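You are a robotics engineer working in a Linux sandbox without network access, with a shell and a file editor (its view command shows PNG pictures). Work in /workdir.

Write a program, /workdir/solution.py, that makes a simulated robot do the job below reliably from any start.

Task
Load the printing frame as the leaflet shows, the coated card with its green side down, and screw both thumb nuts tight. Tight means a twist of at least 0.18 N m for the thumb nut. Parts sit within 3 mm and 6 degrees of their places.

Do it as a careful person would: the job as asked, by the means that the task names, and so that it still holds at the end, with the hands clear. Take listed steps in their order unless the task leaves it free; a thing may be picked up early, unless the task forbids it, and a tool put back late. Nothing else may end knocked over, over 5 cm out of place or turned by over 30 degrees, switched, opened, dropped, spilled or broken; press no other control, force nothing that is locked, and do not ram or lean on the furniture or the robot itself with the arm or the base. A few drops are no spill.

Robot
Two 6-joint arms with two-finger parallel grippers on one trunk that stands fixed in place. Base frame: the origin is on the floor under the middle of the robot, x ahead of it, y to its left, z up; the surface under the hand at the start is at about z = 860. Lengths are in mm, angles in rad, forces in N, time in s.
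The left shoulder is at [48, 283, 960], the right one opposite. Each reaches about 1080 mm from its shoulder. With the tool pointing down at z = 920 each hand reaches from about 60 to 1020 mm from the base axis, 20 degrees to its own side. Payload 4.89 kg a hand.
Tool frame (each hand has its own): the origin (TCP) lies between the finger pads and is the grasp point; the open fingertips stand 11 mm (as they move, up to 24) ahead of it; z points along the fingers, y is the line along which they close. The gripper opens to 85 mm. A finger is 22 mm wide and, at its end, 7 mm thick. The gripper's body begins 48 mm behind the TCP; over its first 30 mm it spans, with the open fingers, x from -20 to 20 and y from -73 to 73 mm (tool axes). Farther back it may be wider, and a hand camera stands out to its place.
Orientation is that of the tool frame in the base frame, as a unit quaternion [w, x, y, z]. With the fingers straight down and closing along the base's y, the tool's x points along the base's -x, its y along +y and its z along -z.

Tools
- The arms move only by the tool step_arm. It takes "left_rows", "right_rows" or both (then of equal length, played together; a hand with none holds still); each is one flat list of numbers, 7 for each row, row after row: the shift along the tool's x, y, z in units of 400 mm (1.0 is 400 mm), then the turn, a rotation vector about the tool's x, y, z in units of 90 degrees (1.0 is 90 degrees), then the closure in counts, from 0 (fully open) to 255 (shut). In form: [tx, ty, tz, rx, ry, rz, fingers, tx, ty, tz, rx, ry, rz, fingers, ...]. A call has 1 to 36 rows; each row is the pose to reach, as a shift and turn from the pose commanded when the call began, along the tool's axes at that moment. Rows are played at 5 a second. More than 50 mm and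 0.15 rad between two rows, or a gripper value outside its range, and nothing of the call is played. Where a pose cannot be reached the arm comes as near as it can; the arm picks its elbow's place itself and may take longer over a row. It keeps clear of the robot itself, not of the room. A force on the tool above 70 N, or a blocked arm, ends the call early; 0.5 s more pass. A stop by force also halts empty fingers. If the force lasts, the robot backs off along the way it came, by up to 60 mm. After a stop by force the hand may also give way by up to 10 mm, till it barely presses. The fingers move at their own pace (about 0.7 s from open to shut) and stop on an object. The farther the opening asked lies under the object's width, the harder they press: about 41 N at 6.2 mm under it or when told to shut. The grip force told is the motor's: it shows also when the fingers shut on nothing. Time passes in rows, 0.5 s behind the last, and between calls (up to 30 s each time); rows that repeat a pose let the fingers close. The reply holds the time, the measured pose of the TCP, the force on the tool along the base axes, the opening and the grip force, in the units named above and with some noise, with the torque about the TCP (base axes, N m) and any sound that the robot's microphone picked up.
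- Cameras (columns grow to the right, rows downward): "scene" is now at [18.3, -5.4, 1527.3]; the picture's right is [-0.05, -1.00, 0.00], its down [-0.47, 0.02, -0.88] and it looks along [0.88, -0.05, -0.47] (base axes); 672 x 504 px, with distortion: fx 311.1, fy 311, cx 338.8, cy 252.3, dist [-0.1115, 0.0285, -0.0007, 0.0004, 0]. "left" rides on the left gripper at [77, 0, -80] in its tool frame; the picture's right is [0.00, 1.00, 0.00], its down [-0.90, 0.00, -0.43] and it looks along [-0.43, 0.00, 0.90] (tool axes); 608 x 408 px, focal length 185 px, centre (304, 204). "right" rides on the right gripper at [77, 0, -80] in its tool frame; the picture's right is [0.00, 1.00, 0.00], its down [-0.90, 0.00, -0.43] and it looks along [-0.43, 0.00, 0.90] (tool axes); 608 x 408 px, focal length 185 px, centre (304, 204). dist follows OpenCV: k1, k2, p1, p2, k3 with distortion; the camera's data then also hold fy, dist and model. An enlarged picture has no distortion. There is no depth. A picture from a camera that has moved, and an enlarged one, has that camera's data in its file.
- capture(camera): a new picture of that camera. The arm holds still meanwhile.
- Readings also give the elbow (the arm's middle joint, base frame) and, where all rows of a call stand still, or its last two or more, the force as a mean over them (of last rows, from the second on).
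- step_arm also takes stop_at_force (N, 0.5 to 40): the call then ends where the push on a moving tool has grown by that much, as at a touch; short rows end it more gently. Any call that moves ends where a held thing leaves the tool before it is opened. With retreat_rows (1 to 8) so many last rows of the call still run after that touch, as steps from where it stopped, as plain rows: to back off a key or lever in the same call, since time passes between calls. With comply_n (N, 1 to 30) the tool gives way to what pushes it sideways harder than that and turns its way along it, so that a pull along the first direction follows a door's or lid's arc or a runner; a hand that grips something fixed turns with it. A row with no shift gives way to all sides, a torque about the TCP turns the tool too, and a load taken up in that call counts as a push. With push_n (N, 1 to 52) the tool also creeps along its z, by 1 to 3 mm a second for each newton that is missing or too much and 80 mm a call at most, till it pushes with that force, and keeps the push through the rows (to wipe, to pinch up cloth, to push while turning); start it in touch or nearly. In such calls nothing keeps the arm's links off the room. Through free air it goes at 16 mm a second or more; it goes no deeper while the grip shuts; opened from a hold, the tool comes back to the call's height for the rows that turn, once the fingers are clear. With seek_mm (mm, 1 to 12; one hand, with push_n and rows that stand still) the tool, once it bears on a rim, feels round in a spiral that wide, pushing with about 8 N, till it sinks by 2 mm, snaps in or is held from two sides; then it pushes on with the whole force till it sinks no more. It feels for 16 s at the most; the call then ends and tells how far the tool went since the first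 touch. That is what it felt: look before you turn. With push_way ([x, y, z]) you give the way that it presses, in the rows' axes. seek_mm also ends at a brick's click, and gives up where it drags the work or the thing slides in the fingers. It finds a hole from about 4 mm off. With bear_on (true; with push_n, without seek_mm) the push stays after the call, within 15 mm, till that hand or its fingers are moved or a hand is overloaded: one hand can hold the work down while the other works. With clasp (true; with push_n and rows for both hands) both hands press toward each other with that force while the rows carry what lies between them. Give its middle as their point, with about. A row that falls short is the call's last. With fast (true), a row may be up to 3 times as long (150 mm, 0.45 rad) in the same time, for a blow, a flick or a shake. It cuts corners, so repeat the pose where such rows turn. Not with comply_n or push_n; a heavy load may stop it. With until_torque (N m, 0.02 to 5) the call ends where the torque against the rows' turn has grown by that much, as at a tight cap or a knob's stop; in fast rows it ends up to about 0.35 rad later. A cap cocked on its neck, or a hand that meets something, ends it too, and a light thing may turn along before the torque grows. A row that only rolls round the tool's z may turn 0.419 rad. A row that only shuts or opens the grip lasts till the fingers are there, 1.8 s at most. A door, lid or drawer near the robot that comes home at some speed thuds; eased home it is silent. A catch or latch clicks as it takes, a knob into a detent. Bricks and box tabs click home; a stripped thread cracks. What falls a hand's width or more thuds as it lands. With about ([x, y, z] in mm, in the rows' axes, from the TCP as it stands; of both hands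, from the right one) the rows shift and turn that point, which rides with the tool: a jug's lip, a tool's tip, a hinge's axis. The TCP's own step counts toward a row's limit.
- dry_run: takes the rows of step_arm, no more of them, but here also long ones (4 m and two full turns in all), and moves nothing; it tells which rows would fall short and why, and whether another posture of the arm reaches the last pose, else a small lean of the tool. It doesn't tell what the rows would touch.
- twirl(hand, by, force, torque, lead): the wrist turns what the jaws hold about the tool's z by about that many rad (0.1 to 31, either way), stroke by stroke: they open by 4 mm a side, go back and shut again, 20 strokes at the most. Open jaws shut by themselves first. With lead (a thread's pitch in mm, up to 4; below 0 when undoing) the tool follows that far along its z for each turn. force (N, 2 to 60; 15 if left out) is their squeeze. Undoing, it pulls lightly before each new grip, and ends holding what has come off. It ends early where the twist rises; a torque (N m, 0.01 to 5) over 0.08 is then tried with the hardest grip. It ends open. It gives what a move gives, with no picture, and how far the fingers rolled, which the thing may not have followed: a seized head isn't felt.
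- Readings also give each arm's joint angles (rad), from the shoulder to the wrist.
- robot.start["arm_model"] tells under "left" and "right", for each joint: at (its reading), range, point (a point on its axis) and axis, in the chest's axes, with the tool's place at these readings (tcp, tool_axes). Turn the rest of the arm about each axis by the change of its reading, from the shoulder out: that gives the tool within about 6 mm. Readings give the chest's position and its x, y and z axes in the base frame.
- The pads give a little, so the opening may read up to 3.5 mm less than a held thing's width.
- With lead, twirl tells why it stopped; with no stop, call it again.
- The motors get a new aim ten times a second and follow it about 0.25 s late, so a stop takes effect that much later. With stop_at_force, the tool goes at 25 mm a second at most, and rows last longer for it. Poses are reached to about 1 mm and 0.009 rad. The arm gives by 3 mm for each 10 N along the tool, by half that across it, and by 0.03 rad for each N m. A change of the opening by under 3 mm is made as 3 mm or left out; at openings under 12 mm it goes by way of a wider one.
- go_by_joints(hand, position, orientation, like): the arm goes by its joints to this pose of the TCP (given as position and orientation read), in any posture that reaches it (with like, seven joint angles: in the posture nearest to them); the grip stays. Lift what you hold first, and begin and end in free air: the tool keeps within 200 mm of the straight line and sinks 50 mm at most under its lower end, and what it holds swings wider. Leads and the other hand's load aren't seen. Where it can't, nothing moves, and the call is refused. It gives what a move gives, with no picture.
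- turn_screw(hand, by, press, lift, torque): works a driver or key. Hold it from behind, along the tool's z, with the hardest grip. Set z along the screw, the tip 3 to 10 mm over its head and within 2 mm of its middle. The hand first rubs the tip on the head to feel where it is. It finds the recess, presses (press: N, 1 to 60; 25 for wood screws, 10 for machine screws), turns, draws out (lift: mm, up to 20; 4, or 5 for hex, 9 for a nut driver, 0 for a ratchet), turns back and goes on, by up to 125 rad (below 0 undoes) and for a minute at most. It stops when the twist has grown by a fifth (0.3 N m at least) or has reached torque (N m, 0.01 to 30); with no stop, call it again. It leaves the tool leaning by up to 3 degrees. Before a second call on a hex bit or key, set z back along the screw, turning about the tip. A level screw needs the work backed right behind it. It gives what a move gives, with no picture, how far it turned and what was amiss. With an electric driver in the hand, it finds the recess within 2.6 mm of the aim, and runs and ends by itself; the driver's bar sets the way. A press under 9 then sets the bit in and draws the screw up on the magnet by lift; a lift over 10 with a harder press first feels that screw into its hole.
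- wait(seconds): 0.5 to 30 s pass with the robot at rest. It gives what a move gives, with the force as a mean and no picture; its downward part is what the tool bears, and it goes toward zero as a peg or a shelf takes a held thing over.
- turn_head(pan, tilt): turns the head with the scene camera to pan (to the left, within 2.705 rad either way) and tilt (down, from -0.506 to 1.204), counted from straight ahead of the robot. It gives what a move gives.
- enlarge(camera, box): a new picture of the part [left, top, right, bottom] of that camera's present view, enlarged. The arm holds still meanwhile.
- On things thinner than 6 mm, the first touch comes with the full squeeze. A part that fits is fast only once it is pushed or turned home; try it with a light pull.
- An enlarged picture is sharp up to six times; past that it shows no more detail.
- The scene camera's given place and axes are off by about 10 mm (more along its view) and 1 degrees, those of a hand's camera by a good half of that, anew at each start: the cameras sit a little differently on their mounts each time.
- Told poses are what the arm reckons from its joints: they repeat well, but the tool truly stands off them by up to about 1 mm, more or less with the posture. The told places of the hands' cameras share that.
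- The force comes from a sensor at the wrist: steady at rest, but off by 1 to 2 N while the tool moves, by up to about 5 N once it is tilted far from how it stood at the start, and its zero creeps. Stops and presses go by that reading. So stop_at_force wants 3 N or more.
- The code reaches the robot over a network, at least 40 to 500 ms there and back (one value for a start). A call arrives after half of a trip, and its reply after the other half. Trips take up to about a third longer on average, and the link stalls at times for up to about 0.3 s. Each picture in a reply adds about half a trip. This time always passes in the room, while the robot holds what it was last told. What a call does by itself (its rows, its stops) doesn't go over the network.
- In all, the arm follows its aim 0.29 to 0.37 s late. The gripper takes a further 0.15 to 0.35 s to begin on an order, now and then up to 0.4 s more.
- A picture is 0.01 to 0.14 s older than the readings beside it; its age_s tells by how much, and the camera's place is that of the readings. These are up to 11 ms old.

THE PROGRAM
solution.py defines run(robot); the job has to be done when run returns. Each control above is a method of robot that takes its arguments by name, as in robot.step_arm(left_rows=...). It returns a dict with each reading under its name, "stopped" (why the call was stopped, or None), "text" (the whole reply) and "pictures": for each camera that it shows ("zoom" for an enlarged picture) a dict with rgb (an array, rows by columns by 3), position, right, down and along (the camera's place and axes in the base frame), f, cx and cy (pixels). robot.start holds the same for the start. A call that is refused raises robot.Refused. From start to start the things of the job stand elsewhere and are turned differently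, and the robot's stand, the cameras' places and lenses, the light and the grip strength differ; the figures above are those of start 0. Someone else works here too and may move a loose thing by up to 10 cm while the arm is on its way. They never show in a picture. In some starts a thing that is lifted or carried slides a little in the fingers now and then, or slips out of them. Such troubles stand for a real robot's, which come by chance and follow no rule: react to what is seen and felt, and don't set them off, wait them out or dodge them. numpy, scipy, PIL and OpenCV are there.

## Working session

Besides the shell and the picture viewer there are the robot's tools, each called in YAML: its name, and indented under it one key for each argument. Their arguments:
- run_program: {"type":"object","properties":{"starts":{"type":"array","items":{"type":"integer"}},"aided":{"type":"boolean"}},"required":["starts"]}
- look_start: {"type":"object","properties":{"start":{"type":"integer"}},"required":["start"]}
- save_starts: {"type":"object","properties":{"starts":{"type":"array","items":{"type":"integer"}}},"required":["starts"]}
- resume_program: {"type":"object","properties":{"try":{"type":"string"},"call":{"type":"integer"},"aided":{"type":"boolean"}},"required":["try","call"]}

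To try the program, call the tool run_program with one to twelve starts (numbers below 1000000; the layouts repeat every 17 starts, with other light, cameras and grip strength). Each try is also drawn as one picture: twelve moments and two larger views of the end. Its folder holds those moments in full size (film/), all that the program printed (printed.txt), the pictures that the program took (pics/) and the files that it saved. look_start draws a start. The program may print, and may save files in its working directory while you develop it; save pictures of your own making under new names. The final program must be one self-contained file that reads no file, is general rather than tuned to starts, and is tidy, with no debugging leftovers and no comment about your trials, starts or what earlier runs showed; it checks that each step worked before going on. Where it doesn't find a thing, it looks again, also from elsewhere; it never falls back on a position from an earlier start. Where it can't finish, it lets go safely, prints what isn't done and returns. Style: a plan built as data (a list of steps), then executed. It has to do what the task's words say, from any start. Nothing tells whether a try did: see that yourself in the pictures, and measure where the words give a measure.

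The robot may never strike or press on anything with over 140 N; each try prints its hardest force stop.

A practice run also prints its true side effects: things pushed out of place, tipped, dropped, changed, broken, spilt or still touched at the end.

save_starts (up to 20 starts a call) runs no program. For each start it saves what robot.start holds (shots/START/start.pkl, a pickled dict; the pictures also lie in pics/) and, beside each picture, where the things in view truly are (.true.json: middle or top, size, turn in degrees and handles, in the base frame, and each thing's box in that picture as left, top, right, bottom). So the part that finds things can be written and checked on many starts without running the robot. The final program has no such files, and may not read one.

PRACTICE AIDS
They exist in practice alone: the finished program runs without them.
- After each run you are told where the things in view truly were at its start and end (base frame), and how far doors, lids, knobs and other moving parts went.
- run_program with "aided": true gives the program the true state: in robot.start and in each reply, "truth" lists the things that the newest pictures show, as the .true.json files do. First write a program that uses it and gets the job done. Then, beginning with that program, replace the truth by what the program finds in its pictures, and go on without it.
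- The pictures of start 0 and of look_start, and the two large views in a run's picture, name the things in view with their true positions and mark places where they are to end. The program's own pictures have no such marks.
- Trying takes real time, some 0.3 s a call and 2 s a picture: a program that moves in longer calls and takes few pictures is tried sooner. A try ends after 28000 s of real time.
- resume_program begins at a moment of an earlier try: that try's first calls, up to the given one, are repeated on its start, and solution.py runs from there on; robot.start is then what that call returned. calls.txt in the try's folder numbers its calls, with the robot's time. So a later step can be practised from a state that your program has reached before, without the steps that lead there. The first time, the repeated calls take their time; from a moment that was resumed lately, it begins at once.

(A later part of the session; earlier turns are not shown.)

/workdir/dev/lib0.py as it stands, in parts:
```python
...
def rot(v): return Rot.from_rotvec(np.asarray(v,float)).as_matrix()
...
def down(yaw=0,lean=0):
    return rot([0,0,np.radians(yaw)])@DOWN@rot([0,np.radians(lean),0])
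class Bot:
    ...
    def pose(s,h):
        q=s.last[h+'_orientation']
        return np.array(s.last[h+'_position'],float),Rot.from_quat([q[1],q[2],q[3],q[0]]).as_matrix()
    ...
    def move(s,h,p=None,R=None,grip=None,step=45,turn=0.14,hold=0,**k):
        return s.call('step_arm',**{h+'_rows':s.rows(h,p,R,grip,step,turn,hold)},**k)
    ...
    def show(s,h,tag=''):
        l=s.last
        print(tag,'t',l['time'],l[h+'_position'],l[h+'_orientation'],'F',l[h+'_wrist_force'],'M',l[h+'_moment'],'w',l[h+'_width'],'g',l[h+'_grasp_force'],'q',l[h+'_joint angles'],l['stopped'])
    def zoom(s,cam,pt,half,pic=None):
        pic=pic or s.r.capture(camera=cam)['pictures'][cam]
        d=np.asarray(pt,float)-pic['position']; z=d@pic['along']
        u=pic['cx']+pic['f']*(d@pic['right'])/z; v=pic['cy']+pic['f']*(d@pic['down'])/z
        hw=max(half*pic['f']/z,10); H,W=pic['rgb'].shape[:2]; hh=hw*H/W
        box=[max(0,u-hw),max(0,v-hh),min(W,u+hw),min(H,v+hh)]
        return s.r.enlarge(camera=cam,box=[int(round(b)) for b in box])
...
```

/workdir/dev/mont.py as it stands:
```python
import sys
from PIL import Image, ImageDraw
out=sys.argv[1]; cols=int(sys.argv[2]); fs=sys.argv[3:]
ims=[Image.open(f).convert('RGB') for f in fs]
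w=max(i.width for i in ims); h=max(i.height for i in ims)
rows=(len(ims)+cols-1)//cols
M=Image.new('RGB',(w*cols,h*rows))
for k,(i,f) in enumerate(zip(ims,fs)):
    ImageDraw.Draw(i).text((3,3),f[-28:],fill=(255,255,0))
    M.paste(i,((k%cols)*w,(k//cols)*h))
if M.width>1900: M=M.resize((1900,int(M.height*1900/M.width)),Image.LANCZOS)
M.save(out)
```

View /workdir/pics/a.png

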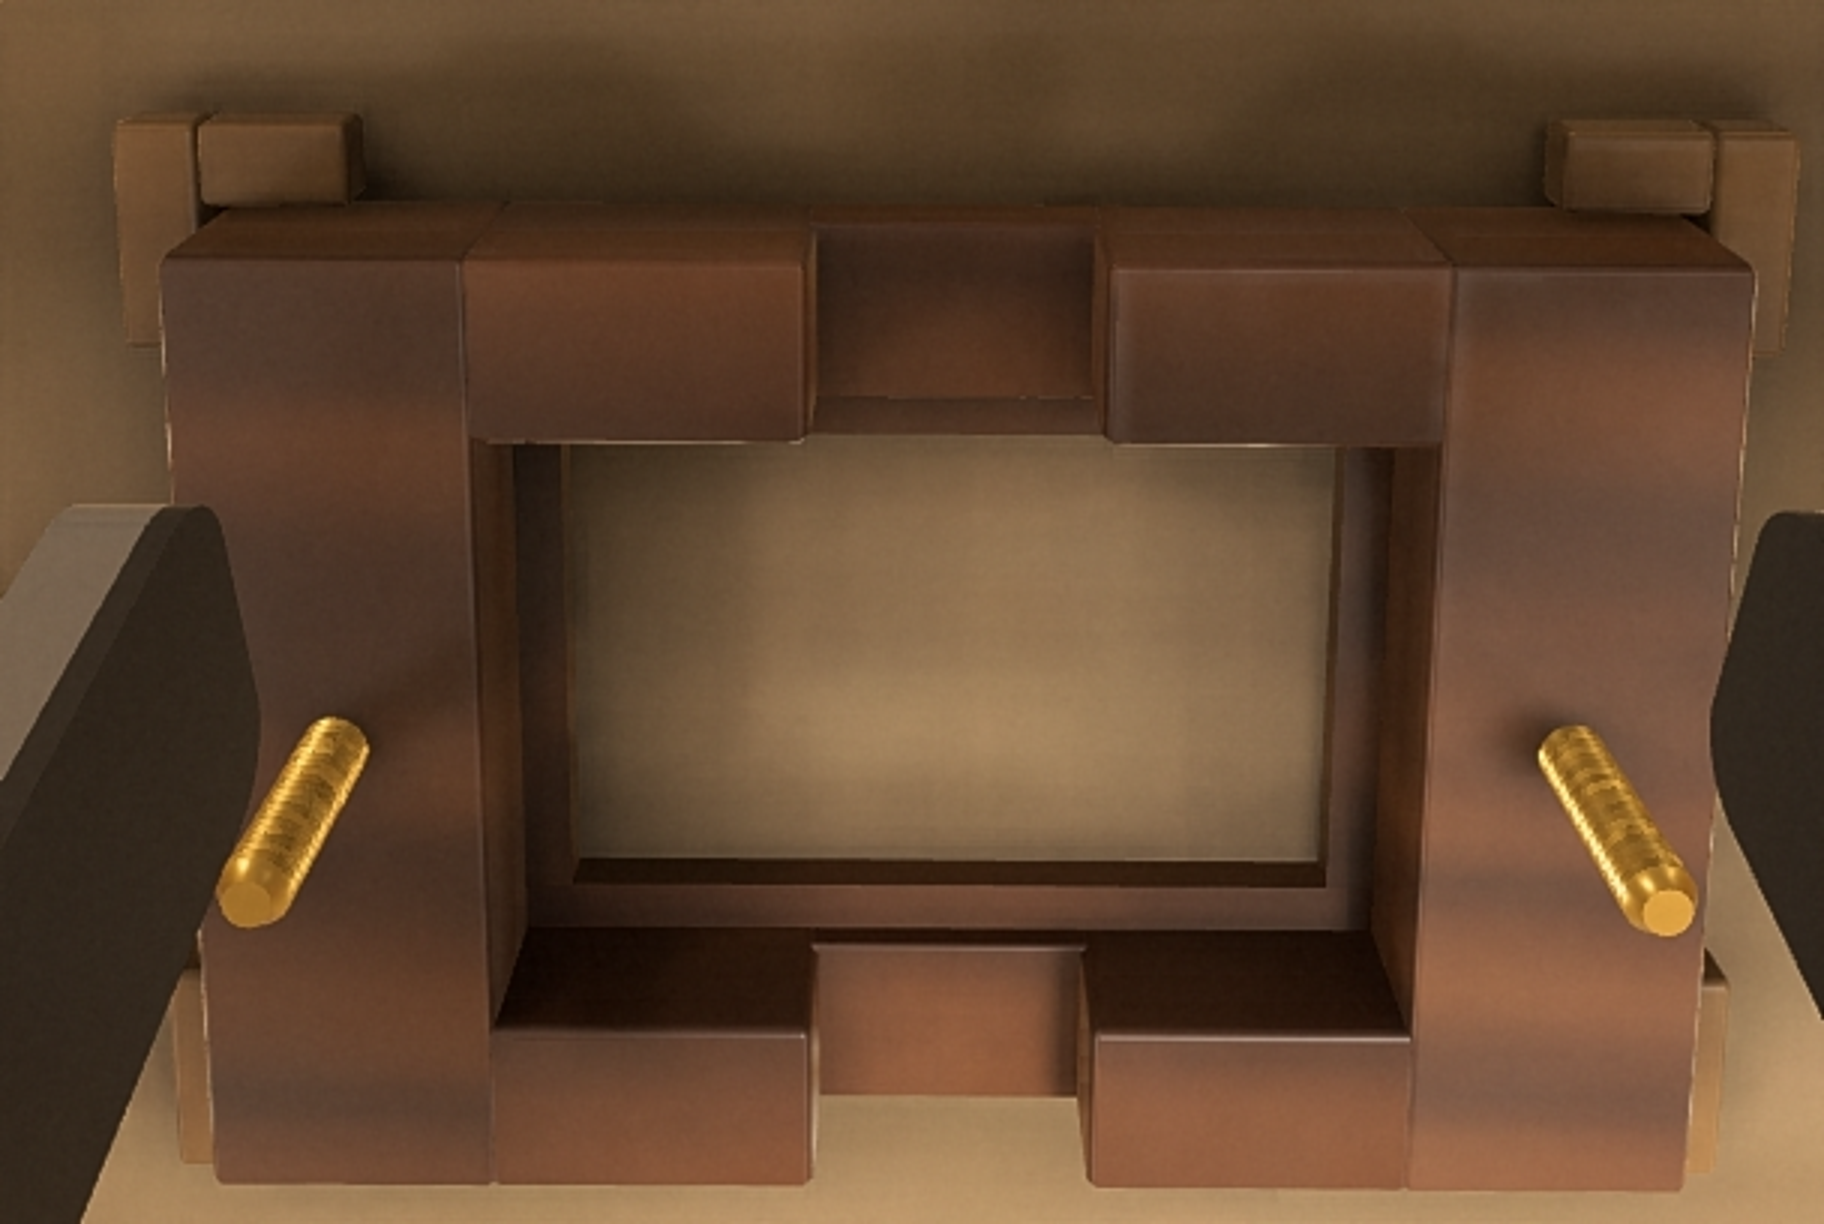

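```bash
cd /workdir; cat > dev/meas.py <<'E'
import numpy as np, cv2, json
from scipy.optimize import least_squares
j=json.load(open('runs/003_start4/pics/013_zoom.json'))
K=np.array([[j['f'],0,j['cx']],[0,j['f'],j['cy']],[0,0,1]])
img=np.array([[161,258],[1755,268],[1686,1191],[216,1184]])/3
obj=np.array([[-46,-70,0],[-46,70,0],[46,70,0],[46,-70,0]],float)
ok,rv,tv=cv2.solvePnP(obj,img,K,None,flags=cv2.SOLVEPNP_IPPE)
rv,tv=cv2.solvePnPRefineLM(obj,img,K,None,rv,tv)
R=cv2.Rodrigues(rv)[0]; C=(-R.T@tv).ravel(); print(C,R)
def bp(u,v,ax,val):
    d=R.T@np.linalg.solve(K,[u/3,v/3,1]); return (C+d*(val-C[ax])/d[ax]).round(2)
for n,p in dict(pk=(468,440),pk2=(1444,446),pk3=(1410,1040),pk4=(493,1032),n1=(803,441),n2=(1113,443),n3=(1096,1037),n4=(808,1034)).items(): print(n,bp(*p,2,0))
X=bp(493,1032,2,0)[0]
print('ledge',bp(530,927,0,X),bp(1370,932,0,X),'notch',bp(814,945,0,X),bp(1085,947,0,X))
print('stud base',bp(337,745,2,0),bp(1571,755,2,0)); print('stud top',bp(250,905,0,0),bp(1668,913,0,0))
print('foot',bp(230,203,0,-46))
zl=bp(530,927,0,X)[2]; print('win',bp(575,884,2,zl),bp(1325,887,2,zl))
E
python3 dev/meas.py;  python3 dev/mont.py pics/m.png 6 runs/004_start3/pics/*zoom.png runs/004_start11/pics/*zoom.png runs/004_start15/pics/*zoom.png
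```

```text
[-94.64998081  -3.00304282 147.00499505] [[-5.30687962e-03  9.99985726e-01 -6.20265687e-04]
 [ 9.88883946e-01  5.34013173e-03  1.48593488e-01]
 [ 1.48594679e-01  1.75196972e-04 -9.88898170e-01]]
pk [-29.26 -43.59   0.  ]
pk2 [-29.18  43.44   0.  ]
pk3 [29.88 43.16  0.  ]
pk4 [ 29.55 -43.23   0.  ]
n1 [-29.34 -13.72   0.  ]
n2 [-29.3   13.92   0.  ]
n3 [29.74 13.57  0.  ]
n4 [ 29.58 -13.56   0.  ]
ledge [ 29.55 -42.95 -14.19] [ 29.55  42.93 -14.11] notch [ 29.55 -13.75 -11.81] [ 29.55  13.58 -11.73]
stud base [  0.31 -56.6    0.  ] [ 0.65 56.57  0.  ]
stud top [  0.   -56.16  21.83] [-0.   56.2  21.89]
foot [-46.   -70.54 -16.74]
win [ 24.69 -38.22 -14.19] [ 24.58  38.15 -14.19]
```

View /workdir/pics/m.png

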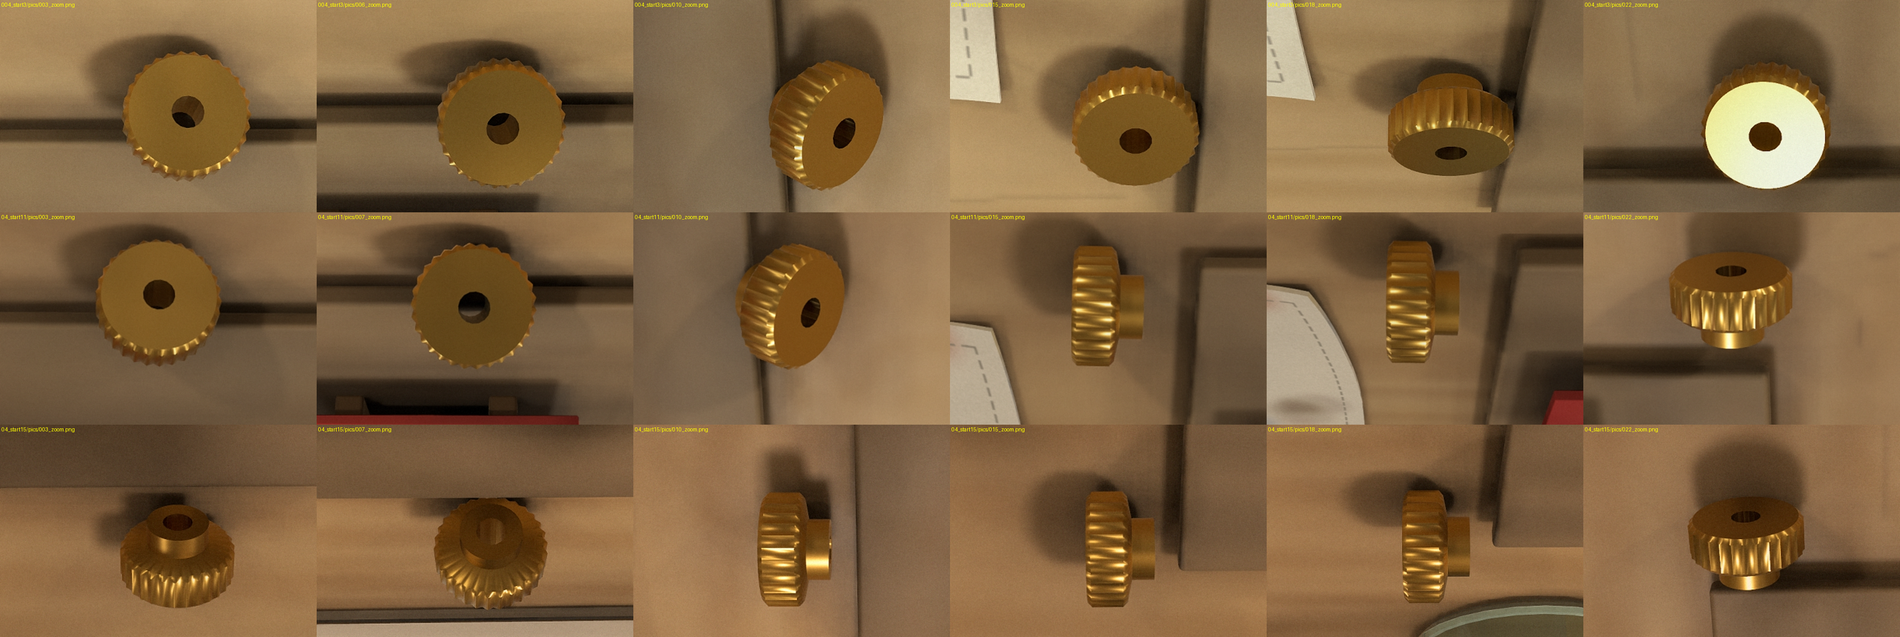

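```bash
cd /workdir
cat > dev/kin.py <<'E'
class Kin:
    def __init__(s,model,chest):
        P=np.array(model['point'],float)+chest; A=np.array(model['axis'],float)
        s.idx=[0,1,3,4,5,6]; s.P=P[s.idx]; s.A=A[s.idx]; s.A/=np.linalg.norm(s.A,axis=1)[:,None]
        s.q0=np.array(model['at'])[s.idx]; s.lim=np.array(model['range'])[s.idx]
        s.p0=np.array(model['tcp'])+chest; s.R0=Rot.from_matrix(np.array(model['tool_axes']).T).as_matrix()
    def fk(s,q):
        R=np.eye(3); t=np.zeros(3); ax=[];pt=[]
        for a,p,d in zip(s.A,s.P,q-s.q0):
            ax.append(R@a); pt.append(R@p+t)
            Q=rot(a*d); t=t+R@(p-Q@p); R=R@Q
        return R@s.p0+t,R@s.R0,np.array(ax),np.array(pt)
    def ik(s,p,R,q):
        q=np.array(q,float)
        for i in range(60):
            pc,Rc,ax,pt=s.fk(q)
            e=np.r_[p-pc,200*Rot.from_matrix(R@Rc.T).as_rotvec()]
            if np.linalg.norm(e)<.01: break
            J=np.vstack([np.cross(ax,pc-pt).T,200*ax.T])
            dq=np.linalg.solve(J.T@J+25*np.eye(6),J.T@e); q=q+dq*min(1,.3/np.abs(dq).max())
        return q,np.linalg.norm(e)
E
cat > dev/k1.py <<'E'
exec(open('dev/lib0.py').read()); exec(open('dev/kin.py').read())
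d=pickle.load(open('shots/4/start.pkl','rb'))
K={h:Kin(d['arm_model'][h],np.array(d['chest position'])) for h in ('left','right')}
def path(h,poses):
    k=K[h]; q=k.q0; p,R=k.p0,k.R0
    for p1,R1 in poses:
        w=Rot.from_matrix(R.T@R1).as_rotvec(); qs=[]
        for t in np.linspace(0,1,30):
            q,e=k.ik(p+(np.array(p1)-p)*t,R@rot(w*t),q); qs.append(q)
        qs=np.array(qs); p,R=np.array(p1,float),R1
        print(h,np.round(p1),'q',q.round(2),'err',round(e,2),'min q5',qs[:,4].min().round(2),'maxstep',np.abs(np.diff(qs,axis=0)).max().round(2),'lim',(np.minimum(qs-k.lim[:,0],k.lim[:,1]-qs).min(0)).round(2))
if __name__=='__main__':
  for y in (0,150):
    H=[560,y,1010]
    print('vertical V, cameras on top')
    path('left',[([730,275,900],down(90,25)),(H,down(90,60))])
    path('right',[(H,down(-90,60)),([825,30,900],down(-90,25))])
    print('vertical V, cameras below')
    path('left',[([730,275,900],down(-90,25)),(H,down(-90,-60))])
    path('right',[(H,down(90,-60)),([825,30,900],down(90,25))])
    print('yawed')
    path('left',[([730,275,900],down(90,0)),(H,down(90+30,75))])
    path('right',[(H,down(-90+30,90)),([825,30,900],down(-90,25))])
    print(down(90,25).round(2))
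E
python3 dev/k1.py
```

```text
vertical V, cameras on top
left [730 275 900] q [-0.14  0.54  1.56  2.04  1.14  1.42] err 0.0 min q5 1.14 maxstep 0.05 lim [2.8  1.41 1.22 2.73 1.4  1.63]
left [ 560    0 1010] q [0.15 0.32 1.97 2.54 0.54 1.86] err 0.0 min q5 0.54 maxstep 0.05 lim [2.82 1.41 0.89 2.23 1.83 1.19]
right [ 560    0 1010] q [0.15 0.32 1.97 2.54 0.54 1.86] err 0.0 min q5 0.54 maxstep 0.13 lim [2.74 1.64 0.89 2.23 1.4  1.19]
right [825  30 900] q [0.27 0.97 0.85 1.94 1.15 1.86] err 0.0 min q5 0.54 maxstep 0.06 lim [2.7  0.99 0.81 2.23 1.82 1.19]
vertical V, cameras below
left [730 275 900] q [ 0.16  0.63  1.4   1.96  2.   -1.39] err 0.0 min q5 1.57 maxstep 0.06 lim [2.8  1.32 1.22 2.79 0.97 1.67]
left [ 560    0 1010] q [ 0.15  0.32  1.97  2.54  0.54 -1.28] err 0.0 min q5 0.54 maxstep 0.07 lim [2.8  1.32 0.89 2.23 0.97 1.62]
right [ 560    0 1010] q [ 0.15  0.32  1.97  2.54  0.54 -1.28] err 0.0 min q5 0.54 maxstep 0.07 lim [2.74 1.63 0.87 2.21 1.4  1.77]
right [825  30 900] q [ 0.48  1.28  0.17  1.24  1.95 -1.05] err 37.54 min q5 0.54 maxstep 0.24 lim [2.48 0.68 0.14 2.23 1.01 1.77]
yawed
left [730 275 900] q [0.02 0.55 1.49 2.05 1.57 1.59] err 0.0 min q5 1.57 maxstep 0.05 lim [2.8  1.4  1.21 2.72 1.4  1.47]
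left [ 560    0 1010] q [0.21 0.51 2.17 3.87 0.77 2.86] err 0.0 min q5 0.73 maxstep 0.11 lim [2.76 1.4  0.69 0.9  1.4  0.19]
right [ 560    0 1010] q [0.12 0.74 1.27 0.43 0.4  0.  ] err 0.01 min q5 0.4 maxstep 0.1 lim [2.74 1.22 1.21 1.58 1.4  2.67]
right [825  30 900] q [0.27 0.97 0.85 1.94 1.15 1.86] err 0.0 min q5 0.38 maxstep 0.12 lim [2.7  0.99 0.81 1.58 1.82 1.19]
[[-0.   -1.   -0.  ]
 [-0.91  0.   -0.42]
 [ 0.42  0.   -0.91]]
vertical V, cameras on top
left [730 275 900] q [-0.14  0.54  1.56  2.04  1.14  1.42] err 0.0 min q5 1.14 maxstep 0.05 lim [2.8  1.41 1.22 2.73 1.4  1.63]
left [ 560  150 1010] q [-0.15  0.16  2.02  1.93  0.54  1.28] err 0.0 min q5 0.54 maxstep 0.02 lim [2.81 1.41 0.84 2.73 1.83 1.63]
right [ 560  150 1010] q [0.41 0.54 1.73 2.86 0.65 2.28] err 0.0 min q5 0.65 maxstep 0.12 lim [2.56 1.42 1.14 1.9  1.4  0.77]
right [825  30 900] q [0.27 0.97 0.85 1.94 1.15 1.86] err 0.0 min q5 0.65 maxstep 0.05 lim [2.56 0.99 0.81 1.9  1.82 0.77]
vertical V, cameras below
left [730 275 900] q [ 0.16  0.63  1.4   1.96  2.   -1.39] err 0.0 min q5 1.57 maxstep 0.06 lim [2.8  1.32 1.22 2.79 0.97 1.67]
left [ 560  150 1010] q [-0.15  0.16  2.02  1.93  0.54 -1.86] err 0.0 min q5 0.54 maxstep 0.05 lim [2.8  1.32 0.84 2.72 0.97 1.19]
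right [ 560  150 1010] q [ 0.41  0.54  1.73  2.86  0.65 -0.86] err 0.0 min q5 0.65 maxstep 0.06 lim [2.56 1.42 1.03 1.9  1.4  2.19]
right [825  30 900] q [ 0.48  1.35  0.02  1.18  1.95 -1.06] err 36.0 min q5 0.65 maxstep 0.21 lim [ 2.49  0.6  -0.02  1.9   1.01  1.93]
yawed
left [730 275 900] q [0.02 0.55 1.49 2.05 1.57 1.59] err 0.0 min q5 1.57 maxstep 0.05 lim [2.8  1.4  1.21 2.72 1.4  1.47]
left [ 560  150 1010] q [-0.18  0.37  2.38  3.65  0.43  2.52] err 0.0 min q5 0.43 maxstep 0.15 lim [2.78 1.4  0.48 1.11 1.4  0.53]
right [ 560  150 1010] q [0.34 0.89 0.98 0.3  0.19 0.  ] err 0.0 min q5 0.19 maxstep 0.23 lim [2.63 1.06 0.94 1.45 1.4  2.54]
right [825  30 900] q [0.27 0.97 0.85 1.94 1.15 1.86] err 0.0 min q5 0.18 maxstep 0.25 lim [2.63 0.99 0.81 1.45 1.82 1.19]
[[-0.   -1.   -0.  ]
 [-0.91  0.   -0.42]
 [ 0.42  0.   -0.91]]
```

```bash
cd /workdir; cat >> dev/lib0.py <<'E'
def tip(w): return 11+np.sqrt(57.5**2-(w/2-5.5)**2)-44
def cnt(w): return float(np.clip((85.3-w)/85.3*255,0,255))
def brief(r,names=None):
    for t in r['truth']:
        if names is None or t['name'] in names: print('   T',t['name'],t['centre'],t.get('yaw'),t.get('tilt'),t.get('foot_top_z'))
E
cat > dev/t3.py <<'E'
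def run(robot):
    b=Bot(robot); h='left'
    for c in (20,40,60,80,100,130,160,180,200,220,0):
        b.move(h,grip=c); print(c,b.last['left_width'],b.last['left_grasp_force'],b.last['time'])
    F=np.array([825,30,885.2])
    for name,P,lean,bot,th in (('glass pane',[835,275,878],0,871,3),('fern negative',[730,160,878],20,874,2)):
        R=down(90,lean); z=R[:,2]
        t=np.array(P)+[0,0,-1.0]
        p=t-tip(56)*z
        b.move(h,p+[0,0,50],R,grip=cnt(68),hold=1)
        b.move(h,p,R,step=15,hold=1); b.show(h,'at')
        b.move(h,grip=cnt(54)); b.show(h,'closed')
        b.move(h,grip=cnt(51)); b.show(h,'closed2')
        b.move(h,p+[0,0,45],R,step=20); b.show(h,'up')
        brief(b.zoom(h,np.array(P)+[0,0,45],70),[name])
        low=1+11*np.sin(np.radians(lean))
        d=np.array([825-P[0],30-P[1],0.])
        b.move(h,p+d+[0,0,45],R)
        b.move(h,p+d+[0,0,12],R,step=15,hold=1); b.show(h,'above')
        brief(b.zoom(h,F,75),[name])
        r=b.move(h,p+d+[0,0,-12],R,step=2,stop_at_force=4); b.show(h,'down')
        brief(b.zoom(h,F,75),[name])
        b.move(h,b.pose(h)[0]+[0,0,1],R)
        r=b.move(h,grip=cnt(64)); b.show(h,'open'); print([l for l in r['text'].split('\n') if 'ound' in l])
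        b.move(h,p+d+[0,0,45],R,step=20)
        brief(b.zoom(h,F,75),[name])
E
cat dev/lib0.py dev/t3.py > solution.py
```

```text
(no output)
```

run_program:
  starts: [4]
  aided: true

```text
start 4: the program ran to its end; ended at 57 s after 49 calls; force stops 0; side effects: none; picture: runs/005_start4/film.png
truly, at the start (base frame, mm): glass pane middle [835.0, 275.0, 879.0], turned -90.0 degrees; fern negative middle [730.0, 160.0, 879.0], turned -90.0 degrees; coated card middle [730.0, 275.0, 879.0], turned -90.0 degrees; felt pad middle [730.0, -235.0, 879.0], turned -90.0 degrees; pressure back middle [730.0, -115.0, 881.0], turned -90.0 degrees; pressure bar middle [840.0, -140.0, 880.0], turned -90.0 degrees; thumb nut middle [898.0, -193.0, 875.0], turned 3.0 degrees; thumb nut middle [695.0, -30.0, 875.0], turned 2.0 degrees; printing frame parts board middle [780.0, 20.0, 869.0], turned -90.0 degrees; yellow t-shirt middle [742.0, 470.0, 892.0], its own corners (two of the hem, then the upper outer ends) [[686.0, 432.0, 861.0], [726.0, 453.0, 861.0], [822.0, 422.0, 865.0], [703.0, 561.0, 861.0]], the middle of its top edge [818.0, 517.0, 869.0], 23% lying open; printing frame middle [825.0, 30.0, 887.0], turned -90.0 degrees
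truly, at the end (base frame, mm): glass pane middle [826.0, 31.0, 873.0], turned -90.0 degrees; fern negative middle [825.0, 30.0, 876.0], turned -90.0 degrees; coated card middle [730.0, 275.0, 879.0], turned -90.0 degrees; felt pad middle [730.0, -235.0, 879.0], turned -90.0 degrees; pressure back middle [730.0, -115.0, 881.0], turned -90.0 degrees; pressure bar middle [840.0, -140.0, 880.0], turned -90.0 degrees; thumb nut middle [898.0, -193.0, 875.0], turned 3.0 degrees; thumb nut middle [695.0, -30.0, 875.0], turned 2.0 degrees; printing frame middle [825.0, 31.0, 887.0], turned -90.0 degrees; printing frame parts board middle [780.0, 20.0, 869.0], turned -90.0 degrees; printing frame leaflet middle [1061.0, 31.0, 993.0], turned -85.0 degrees; painting bench top left drawer middle [777.0, 180.0, 730.0], slid to 0.0 (shut 0.0, open 601.0); rinsing jar middle [990.0, -270.0, 910.0], turned 90.0 degrees; ultrasonic run key middle [971.0, 358.0, 890.0], slid to -0.0 (shut 0.0, open 4.0); painting bench bottom left drawer middle [777.0, 180.0, 612.0], slid to 0.0 (shut 0.0, open 601.0); airbrush colour cup middle [880.0, 410.0, 876.0], turned 90.0 degrees
truly, parts that move: ultrasonic run key slides from 0 (shut) to 4 (open) mm: -0 at the start, -0 to -0 on the way, -0 at the end; painting bench top left drawer slides from 0 (shut) to 601 (open) mm: 0 at the start, 0 to 0 on the way, 0 at the end; painting bench bottom left drawer slides from 0 (shut) to 601 (open) mm: 0 at the start, 0 to 0 on the way, 0 at the end; painting bench top right drawer slides from 0 (shut) to 601 (open) mm: 0 at the start, 0 to 0 on the way, 0 at the end
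0.0 1 [922.0, 926.0]
above t 30.0 [825.3, 30.3, 909.0] [0.001, -0.707, 0.707, -0.003] F [0.3, 0.3, -0.2] M [-0.05, 0.06, 0.02] w 55.9 g 17.2 q [0.314, 0.997, 0.0, 0.677, 1.679, 1.571, 1.885] None
   T glass pane [825.0, 30.0, 891.0] -90.0 1 [889.0, 893.0]
down t 33.5 [825.3, 30.2, 894.5] [0.001, -0.707, 0.707, -0.003] F [0.0, 0.5, 0.7] M [-0.04, 0.08, 0.01] w 55.9 g 17.3 q [0.314, 1.005, 0.0, 0.7, 1.709, 1.571, 1.885] stopped in row 11 (left hand): the force on the tool changed by as much as was asked; the commanded pose now lies on the row's line, as far along as the tool got
   T glass pane [825.0, 30.0, 876.0] -90.0 1 [874.0, 878.0]
open t 36.3 [825.5, 30.1, 895.2] [-0.001, 0.707, -0.707, -0.004] F [0.1, 0.9, -0.6] M [-0.14, 0.02, 0.01] w 64.5 g 0.1 q [0.316, 1.014, 0.0, 0.675, 1.684, 1.578, 1.887] None
[]
   T glass pane [826.0, 30.0, 873.0] -90.0 0 [872.0, 875.0]
at t 42.0 [730.3, 166.5, 895.9] [0.124, 0.697, -0.696, 0.122] F [1.1, 0.9, 0.7] M [-0.1, 0.15, -0.05] w 68.4 g 0.0 q [0.054, 0.592, 0.0, 1.489, 2.096, 1.22, 1.628] None
closed t 43.2 [730.4, 166.7, 895.2] [0.124, 0.697, -0.696, 0.122] F [1.3, 0.7, 0.6] M [-0.07, 0.16, -0.06] w 55.9 g 17.5 q [0.054, 0.592, 0.0, 1.489, 2.098, 1.22, 1.628] None
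closed2 t 44.2 [730.4, 166.7, 895.3] [0.124, 0.697, -0.696, 0.122] F [1.4, 0.9, 0.8] M [-0.09, 0.17, -0.06] w 55.9 g 17.3 q [0.054, 0.592, 0.0, 1.489, 2.098, 1.22, 1.628] None
up t 45.6 [729.9, 166.7, 940.6] [0.125, 0.697, -0.696, 0.122] F [1.0, 0.7, 0.5] M [-0.08, 0.13, -0.06] w 55.9 g 17.3 q [0.054, 0.545, 0.0, 1.44, 2.0, 1.22, 1.628] None
   T fern negative [730.0, 160.0, 925.0] -90.0 0 [923.0, 926.0]
above t 49.2 [825.3, 37.2, 907.5] [0.122, 0.696, -0.696, 0.124] F [0.8, 0.5, 1.0] M [-0.02, 0.11, -0.05] w 55.9 g 17.2 q [0.209, 0.895, 0.0, 0.93, 1.902, 1.229, 1.794] None
   T fern negative [825.0, 30.0, 891.0] -90.0 0 [890.0, 893.0]
down t 51.9 [825.2, 36.7, 897.1] [-0.122, -0.696, 0.697, -0.123] F [0.9, 0.5, 1.8] M [-0.07, 0.07, -0.06] w 55.9 g 17.5 q [0.211, 0.904, 0.0, 0.941, 1.922, 1.229, 1.792] stopped in row 8 (left hand): the force on the tool changed by as much as was asked; the commanded pose now lies on the row's line, as far along as the tool got
   T fern negative [825.0, 30.0, 881.0] -90.0 0 [880.0, 882.0]
open t 54.7 [825.1, 36.8, 898.3] [0.122, 0.699, -0.694, 0.124] F [0.6, 0.7, 0.7] M [-0.08, 0.08, -0.04] w 64.0 g 0.0 q [0.211, 0.901, 0.0, 0.944, 1.925, 1.23, 1.803] None
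[]
   T fern negative [825.0, 30.0, 876.0] -90.0 0 [875.0, 877.0]
```

```bash
cd /workdir; head -c 1500 runs/005_start4/printed.txt; python3 dev/mont.py pics/m.png 4 runs/005_start4/pics/*zoom.png; ls -l --time-style=full-iso runs/005_start4/pics | sed -n '2p;$p'
```

```text
20 78.5 0.1 1.6
40 72.3 0.1 3.2
60 65.3 0.0 4.8
80 58.5 0.0 6.2
100 52.5 0.1 7.6
130 42.4 0.1 9.0
160 32.5 0.1 10.4
180 25.2 0.1 11.8
200 17.9 0.0 13.1
220 11.2 0.1 14.5
0 85.3 0.2 16.6
at t 22.0 [835.0, 274.4, 897.4] [0.001, 0.707, -0.707, 0.0] F [-0.1, 0.4, -0.2] M [-0.07, 0.01, 0.01] w 68.1 g 0.0 q [0.014, 0.794, 0.0, 1.082, 1.876, 1.569, 1.585] None
closed t 23.6 [835.1, 274.4, 897.6] [0.002, -0.707, 0.707, 0.003] F [0.0, 0.4, -0.3] M [-0.06, 0.03, 0.0] w 55.9 g 17.5 q [0.017, 0.796, 0.0, 1.08, 1.874, 1.578, 1.588] None
closed2 t 24.6 [835.1, 274.4, 897.6] [0.002, -0.707, 0.707, 0.003] F [0.0, 0.6, -0.2] M [-0.1, 0.02, 0.0] w 55.9 g 17.1 q [0.017, 0.796, 0.0, 1.08, 1.874, 1.578, 1.588] None
up t 26.0 [835.2, 275.2, 942.0] [0.001, 0.707, -0.707, 0.0] F [0.6, 0.2, -0.8] M [-0.03, 0.09, 0.0] w 55.9 g 16.7 q [0.014, 0.764, 0.0, 1.019, 1.782, 1.569, 1.585] None
   T glass pane [835.0, 275.0, 924.0] -90.0 1 [922.0, 926.0]
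above t 30.0 [825.3, 30.3, 909.0] [0.001, -0.707, 0.707, -0.003] F [0.3, 0.3, -0.2] M [-0.05, 0.06, 0.02] w 55.9 g 17.2 q [0.314, 0.997, 0.0, 0.677, 1.679, 1.571, 1.885] None
   T glass pane [825.0, 30.0, 891.0] -90.0 1 [889.0, 893.0]
down t 33.5 [825.3, 30.2, 894.5] [0.001, -0.707, 0.707, -0.003] F [0.0, 0.5, 0.7] M [-0.04, 0.08, 0.01] w 55.9 g 17.3 q [0.314, 1.005, 0.0, 0.7, 1.709, 1.571, 1.885] stopped in row 11 (left hand): the force on the tool changed by as much as was asked; the commanded pose now lies on the row's line, as far along as the tool got
   -rw-r--r-- 1 agent agent    190 1970-01-01 00:00:00.000000000 +0000 000_left.json
-rw-r--r-- 1 agent agent 309548 1970-01-01 00:00:00.000000000 +0000 057_zoom.png
```

View /workdir/pics/m.png

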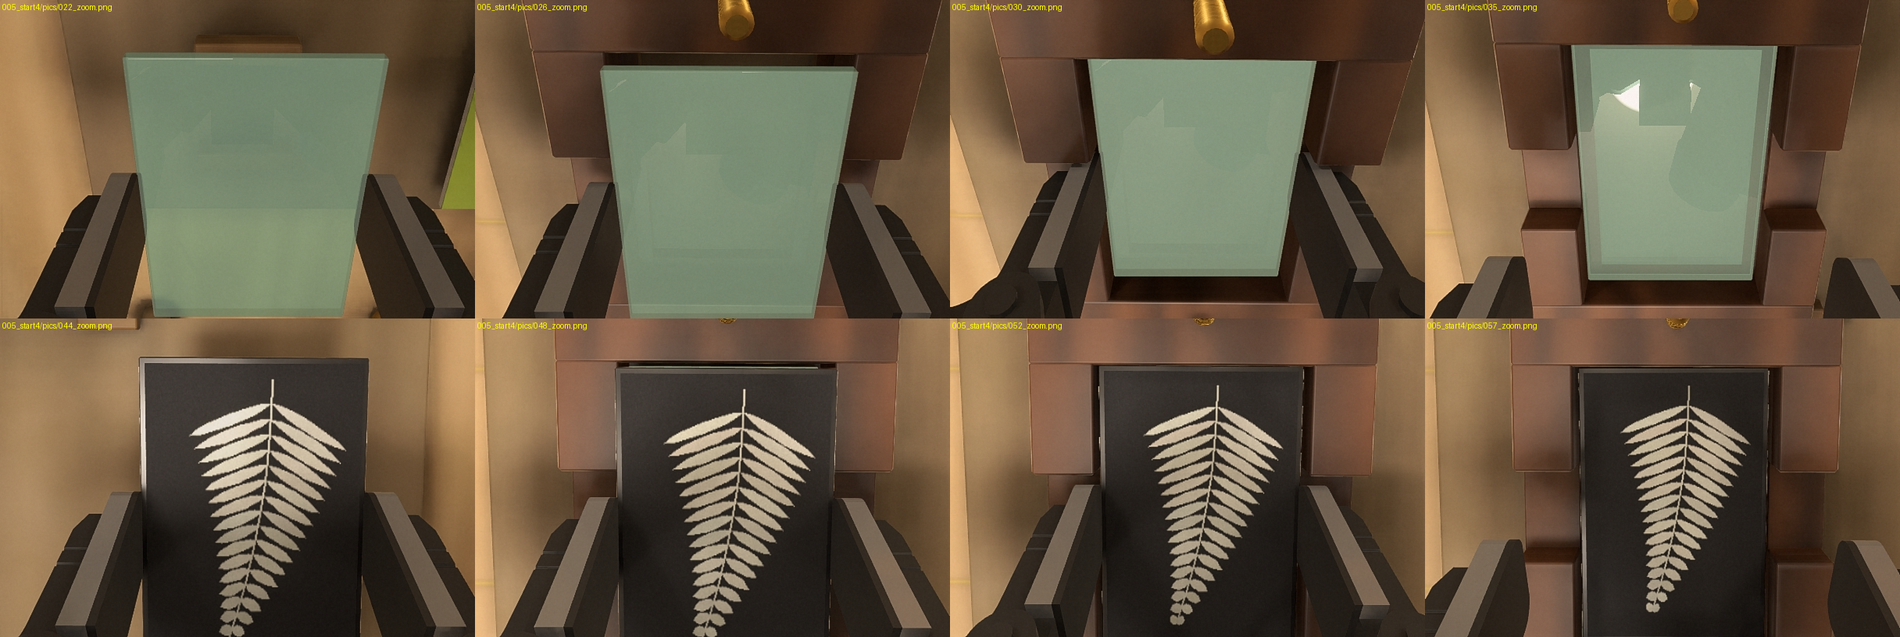

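```bash
cd /workdir; cat > dev/t4.py <<'E'
def snd(r): print('   ',[l for l in r['text'].split('\n') if 'sound' in l or 'hear' in l])
def run(robot):
    b=Bot(robot); h='left'
    F=np.array([825,30.5,885.2])
    P=np.array([730,275,879.3])
    R=down(-90,25)
    t=P+[0,-28,-3.0]; p=t-tip(56)*R[:,2]
    b.move(h,[780,150,990],down(0,10))
    b.move(h,p+[0,0,50],R,grip=cnt(68),hold=1)
    b.move(h,p,R,step=15,hold=1)
    b.move(h,grip=cnt(53)); b.show(h,'closed')
    p,R=b.pose(h); cl=R.T@(P-p)
    b.move(h,p+[0,0,60],R,step=20)
    H=np.array([560,0,1000.]); R2=down(-90,-65)
    b.move(h,H-R2@cl,R2,hold=1); b.show(h,'ho')
    h='right'; R=down(90,-65)
    t=H+[0,3,0]; p=t-tip(56)*R[:,2]
    b.move(h,p-[0,60,0],R,grip=cnt(68),hold=1); b.show(h,'pre')
    brief(b.zoom(h,H,70),['coated card'])
    b.zoom('scene',H,200)
    b.move(h,p,R,step=15,hold=1)
    b.move(h,grip=cnt(53)); b.show(h,'closed'); b.show('left')
    brief(b.zoom(h,H,70),['coated card'])
    b.zoom('scene',H,100)
    b.move('left',grip=cnt(68))
    b.move('left',b.pose('left')[0]+[0,50,20])
    b.move('left',[550,300,1100],down(0))
    brief(b.zoom(h,H,70),['coated card'])
    p,R=b.pose(h); cl=R.T@(H-p)
    b.move(h,[650,-100,1000],down(0,25))
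    R=down(-90,25)
    b.move(h,F+[0,0,45]-R@cl,R)
    b.move(h,F+[0,0,6]-R@cl,R,step=15,hold=1)
    brief(b.zoom(h,F,70),['coated card'])
    b.move(h,F+[0,0,-10]-R@cl,R,step=2,stop_at_force=4); b.show(h,'down')
    brief(b.zoom(h,F,70),['coated card'])
    b.move(h,b.pose(h)[0]+[0,0,1],R)
    snd(b.move(h,grip=cnt(64)))
    b.move(h,F+[0,0,45]-R@cl,R,step=20)
    brief(b.zoom(h,F,70),['coated card'])
    for name,P,w in (('felt pad',[730,-235,878],56),('pressure back',[730,-115,878],56),('pressure bar',[840,-140,878],20)):
        R=down(-90,0); z=R[:,2]
        t=np.array(P)+[0,0,-1.0]
        p=t-tip(w)*z
        b.move(h,p+[0,0,50],R,grip=cnt(w+12),hold=1)
        b.move(h,p,R,step=15,hold=1)
        b.move(h,grip=cnt(w-3)); b.show(h,'closed')
        b.move(h,p+[0,0,50],R,step=20)
        d=np.array([F[0]-P[0],F[1]-P[1],0.])
        b.move(h,p+d+[0,0,50],R)
        b.move(h,p+d+[0,0,12 if w>30 else 33],R,step=15,hold=1)
        brief(b.zoom(h,F,95),[name])
        r=b.move(h,p+d+[0,0,-6],R,step=2,stop_at_force=4); b.show(h,'down')
        brief(b.zoom(h,F,95),[name])
        b.move(h,b.pose(h)[0]+[0,0,1],R)
        snd(b.move(h,grip=cnt(w+8)))
        b.move(h,p+d+[0,0,50],R,step=20)
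        brief(b.zoom(h,F,95),[name])
E
cat dev/lib0.py dev/t4.py > solution.py
```

```text
(no output)
```

resume_program:
  try: "runs/005_start4"
  call: 49
  aided: true

```text
start 4: the program ran to its end; ended at 161 s after 83 calls; force stops 0; side effects: none; picture: runs/006_start4/film.png
truly, at the start (base frame, mm): glass pane middle [835.0, 275.0, 879.0], turned -90.0 degrees; fern negative middle [730.0, 160.0, 879.0], turned -90.0 degrees; coated card middle [730.0, 275.0, 879.0], turned -90.0 degrees; felt pad middle [730.0, -235.0, 879.0], turned -90.0 degrees; pressure back middle [730.0, -115.0, 881.0], turned -90.0 degrees; pressure bar middle [840.0, -140.0, 880.0], turned -90.0 degrees; thumb nut middle [898.0, -193.0, 875.0], turned 3.0 degrees; thumb nut middle [695.0, -30.0, 875.0], turned 2.0 degrees; printing frame parts board middle [780.0, 20.0, 869.0], turned -90.0 degrees; yellow t-shirt middle [742.0, 470.0, 892.0], its own corners (two of the hem, then the upper outer ends) [[686.0, 432.0, 861.0], [726.0, 453.0, 861.0], [822.0, 422.0, 865.0], [703.0, 561.0, 861.0]], the middle of its top edge [818.0, 517.0, 869.0], 23% lying open; printing frame middle [825.0, 30.0, 887.0], turned -90.0 degrees
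truly, at the end (base frame, mm): glass pane middle [825.0, 31.0, 873.0], turned -90.0 degrees; fern negative middle [825.0, 30.0, 876.0], turned -90.0 degrees; coated card middle [824.0, 30.0, 878.0], turned -90.0 degrees; felt pad middle [824.0, 31.0, 881.0], turned -90.0 degrees; pressure back middle [825.0, 30.0, 886.0], turned -90.0 degrees; pressure bar middle [824.0, 30.0, 891.0], turned -90.0 degrees; thumb nut middle [898.0, -193.0, 875.0], turned 3.0 degrees; thumb nut middle [695.0, -30.0, 875.0], turned 2.0 degrees; printing frame middle [825.0, 30.0, 887.0], turned -90.0 degrees; printing frame parts board middle [780.0, 20.0, 869.0], turned -90.0 degrees; printing frame leaflet middle [1061.0, 31.0, 993.0], turned -85.0 degrees; painting bench top left drawer middle [777.0, 180.0, 730.0], slid to 0.0 (shut 0.0, open 601.0); yellow t-shirt middle [742.0, 470.0, 892.0], its own corners (two of the hem, then the upper outer ends) [[686.0, 432.0, 861.0], [726.0, 453.0, 861.0], [822.0, 422.0, 865.0], [703.0, 561.0, 861.0]], the middle of its top edge [818.0, 517.0, 869.0], 23% lying open; rinsing jar middle [990.0, -270.0, 910.0], turned 90.0 degrees; ultrasonic run key middle [971.0, 358.0, 890.0], slid to -0.0 (shut 0.0, open 4.0); painting bench bottom left drawer middle [777.0, 180.0, 612.0], slid to 0.0 (shut 0.0, open 601.0)
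truly, parts that move: ultrasonic run key slides from 0 (shut) to 4 (open) mm: -0 at the start, -0 to -0 on the way, -0 at the end; painting bench top left drawer slides from 0 (shut) to 601 (open) mm: 0 at the start, 0 to 0 on the way, 0 at the end; painting bench bottom left drawer slides from 0 (shut) to 601 (open) mm: 0 at the start, 0 to 0 on the way, 0 at the end; painting bench top right drawer slides from 0 (shut) to 601 (open) mm: 0 at the start, 0 to 0 on the way, 0 at the end; painting bench bottom right drawer slides from 0 (shut) to 601 (open) mm: 0 at the start, 0 to 0 on the way, 0 at the end
91, 0.69, 0.154] F [0.4, -0.2, 0.8] M [0.11, 0.07, 0.07] w 55.9 g 17.7 q [0.258, 0.958, 0.0, 0.867, 1.946, 1.15, 1.857] stopped in row 7 (right hand): the force on the tool changed by as much as was asked; the commanded pose now lies on the row's line, as far along as the tool got
   T coated card [825.0, 31.0, 883.0] -90.0 179 [881.0, 885.0]
    []
   T coated card [825.0, 30.0, 878.0] -90.0 180 [877.0, 880.0]
closed t 109.8 [729.6, -235.2, 897.0] [0.002, 0.708, 0.707, 0.001] F [0.4, -0.2, 0.3] M [0.03, 0.08, 0.01] w 55.9 g 9.6 q [0.077, 0.576, 0.0, 1.464, 2.044, 1.573, 1.649] None
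   T felt pad [825.0, 31.0, 892.0] -90.0 1 [890.0, 894.0]
down t 117.9 [824.8, 30.5, 898.5] [0.003, 0.708, 0.706, -0.001] F [0.2, 0.1, 0.5] M [-0.01, 0.05, 0.01] w 55.9 g 10.3 q [0.382, 1.138, 0.0, 0.426, 1.564, 1.576, 1.955] stopped in row 9 (right hand): the force on the tool changed by as much as was asked; the commanded pose now lies on the row's line, as far along as the tool got
   T felt pad [824.0, 31.0, 882.0] -90.0 1 [880.0, 884.0]
    []
   T felt pad [824.0, 31.0, 881.0] -90.0 0 [880.0, 883.0]
closed t 128.8 [730.1, -114.8, 896.8] [0.001, 0.708, 0.706, -0.004] F [0.4, 0.1, 0.8] M [0.0, 0.06, 0.0] w 55.9 g 17.4 q [0.246, 0.674, 0.0, 1.299, 1.967, 1.576, 1.819] None
   T pressure back [825.0, 30.0, 893.0] -90.0 1 [890.0, 896.0]
down t 135.9 [825.3, 30.1, 901.9] [0.001, 0.706, 0.708, -0.002] F [0.3, -0.7, 1.1] M [0.11, 0.08, 0.01] w 55.9 g 17.3 q [0.382, 1.145, 0.0, 0.405, 1.546, 1.574, 1.95] stopped in row 7 (right hand): the force on the tool changed by as much as was asked; the commanded pose now lies on the row's line, as far along as the tool got
   T pressure back [825.0, 30.0, 886.0] -90.0 0 [883.0, 889.0]
    []
   T pressure back [825.0, 30.0, 886.0] -90.0 0 [883.0, 889.0]
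closed t 145.8 [839.8, -139.2, 901.2] [-0.001, 0.709, 0.705, -0.001] F [0.0, -0.2, 1.0] M [0.0, -0.01, 0.02] w 20.0 g 17.5 q [0.183, 0.908, 0.0, 0.866, 1.768, 1.569, 1.759] None
   T pressure bar [825.0, 30.0, 913.0] -90.0 0 [911.0, 915.0]
down t 156.0 [825.1, 31.0, 912.9] [-0.001, 0.707, 0.708, -0.001] F [0.7, 0.2, 0.8] M [0.0, 0.05, -0.01] w 20.0 g 18.0 q [0.38, 1.143, 0.0, 0.379, 1.518, 1.569, 1.95] stopped in row 14 (right hand): the force on the tool changed by as much as was asked; the commanded pose now lies on the row's line, as far along as the tool got
   T pressure bar [824.0, 30.0, 892.0] -90.0 0 [890.0, 894.0]
    []
   T pressure bar [824.0, 30.0, 891.0] -90.0 0 [889.0, 893.0]
```

```bash
cd /workdir; ls runs; head -c 1600 runs/006_start4/printed.txt; tail -3 runs/006_start4/calls.txt; python3 dev/mont.py pics/m.png 4 runs/006_start4/pics/*zoom.png
```

```text
002_start0
003_start4
004_start11
004_start15
004_start3
005_start4
006_start4
closed t 66.5 [729.6, 238.2, 894.5] [-0.154, 0.69, 0.69, 0.153] F [-0.9, 0.7, -1.3] M [-0.01, -0.1, -0.03] w 55.9 g 17.2 q [0.216, 0.667, 0.0, 1.354, 1.92, 1.997, -1.333] None
ho t 71.6 [560.6, 15.0, 1037.4] [0.379, 0.596, 0.598, -0.38] F [0.7, 0.7, 3.6] M [0.44, 0.08, -0.12] w 55.9 g 18.2 q [0.101, 0.279, 0.0, 1.984, 2.482, 0.449, -1.328] None
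pre t 75.5 [560.1, -75.2, 1008.6] [0.383, -0.594, 0.597, 0.38] F [0.7, 0.2, -1.1] M [0.2, 0.09, 0.28] w 68.1 g 0.0 q [-0.017, 0.244, 0.0, 2.051, 2.272, 0.433, -1.599] None
   T coated card [561.0, 0.0, 1001.0] -157.0 90 [959.0, 1043.0]
closed t 80.0 [560.1, -15.5, 1008.3] [-0.379, 0.597, -0.597, -0.379] F [4.3, -2.4, -1.6] M [0.33, 0.1, 0.46] w 55.9 g 17.5 q [0.101, 0.326, 0.0, 2.011, 2.546, 0.452, -1.339] None
 t 80.0 [560.1, 15.4, 1037.2] [0.378, 0.596, 0.598, -0.38] F [-3.0, 3.3, 3.5] M [0.43, 0.17, -0.48] w 55.9 g 17.5 q [0.101, 0.278, 0.0, 1.983, 2.47, 0.45, -1.333] None
   T coated card [560.0, 1.0, 1001.0] -93.0 90 [959.0, 1043.0]
   T coated card [559.0, 1.0, 1001.0] -88.0 90 [959.0, 1043.0]
   T coated card [826.0, 31.0, 890.0] -90.0 179 [888.0, 892.0]
down t 99.0 [825.4, 22.7, 898.3] [-0.152, 0.691, 0.69, 0.154] F [0.4, -0.2, 0.8] M [0.11, 0.07, 0.07] w 55.9 g 17.7 q [0.258, 0.958, 0.0, 0.867, 1.946, 1.15, 1.857] stopped in row 7 (right hand): the force on the tool changed by as much as was asked; the commanded pose now lies on the row's line, as far along as the tool got
   T coated card [825.0, 31.0, 883.0] -90.0 179 [881.0, 885.0]
    []
   T coated card [825.0, 30.0, 878.0] -90.0 180 [877.0, 880.0]
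closed t 109.8 [729.6130 160.9 s step_arm
131 161.0 s capture
132 161.2 s enlarge
```

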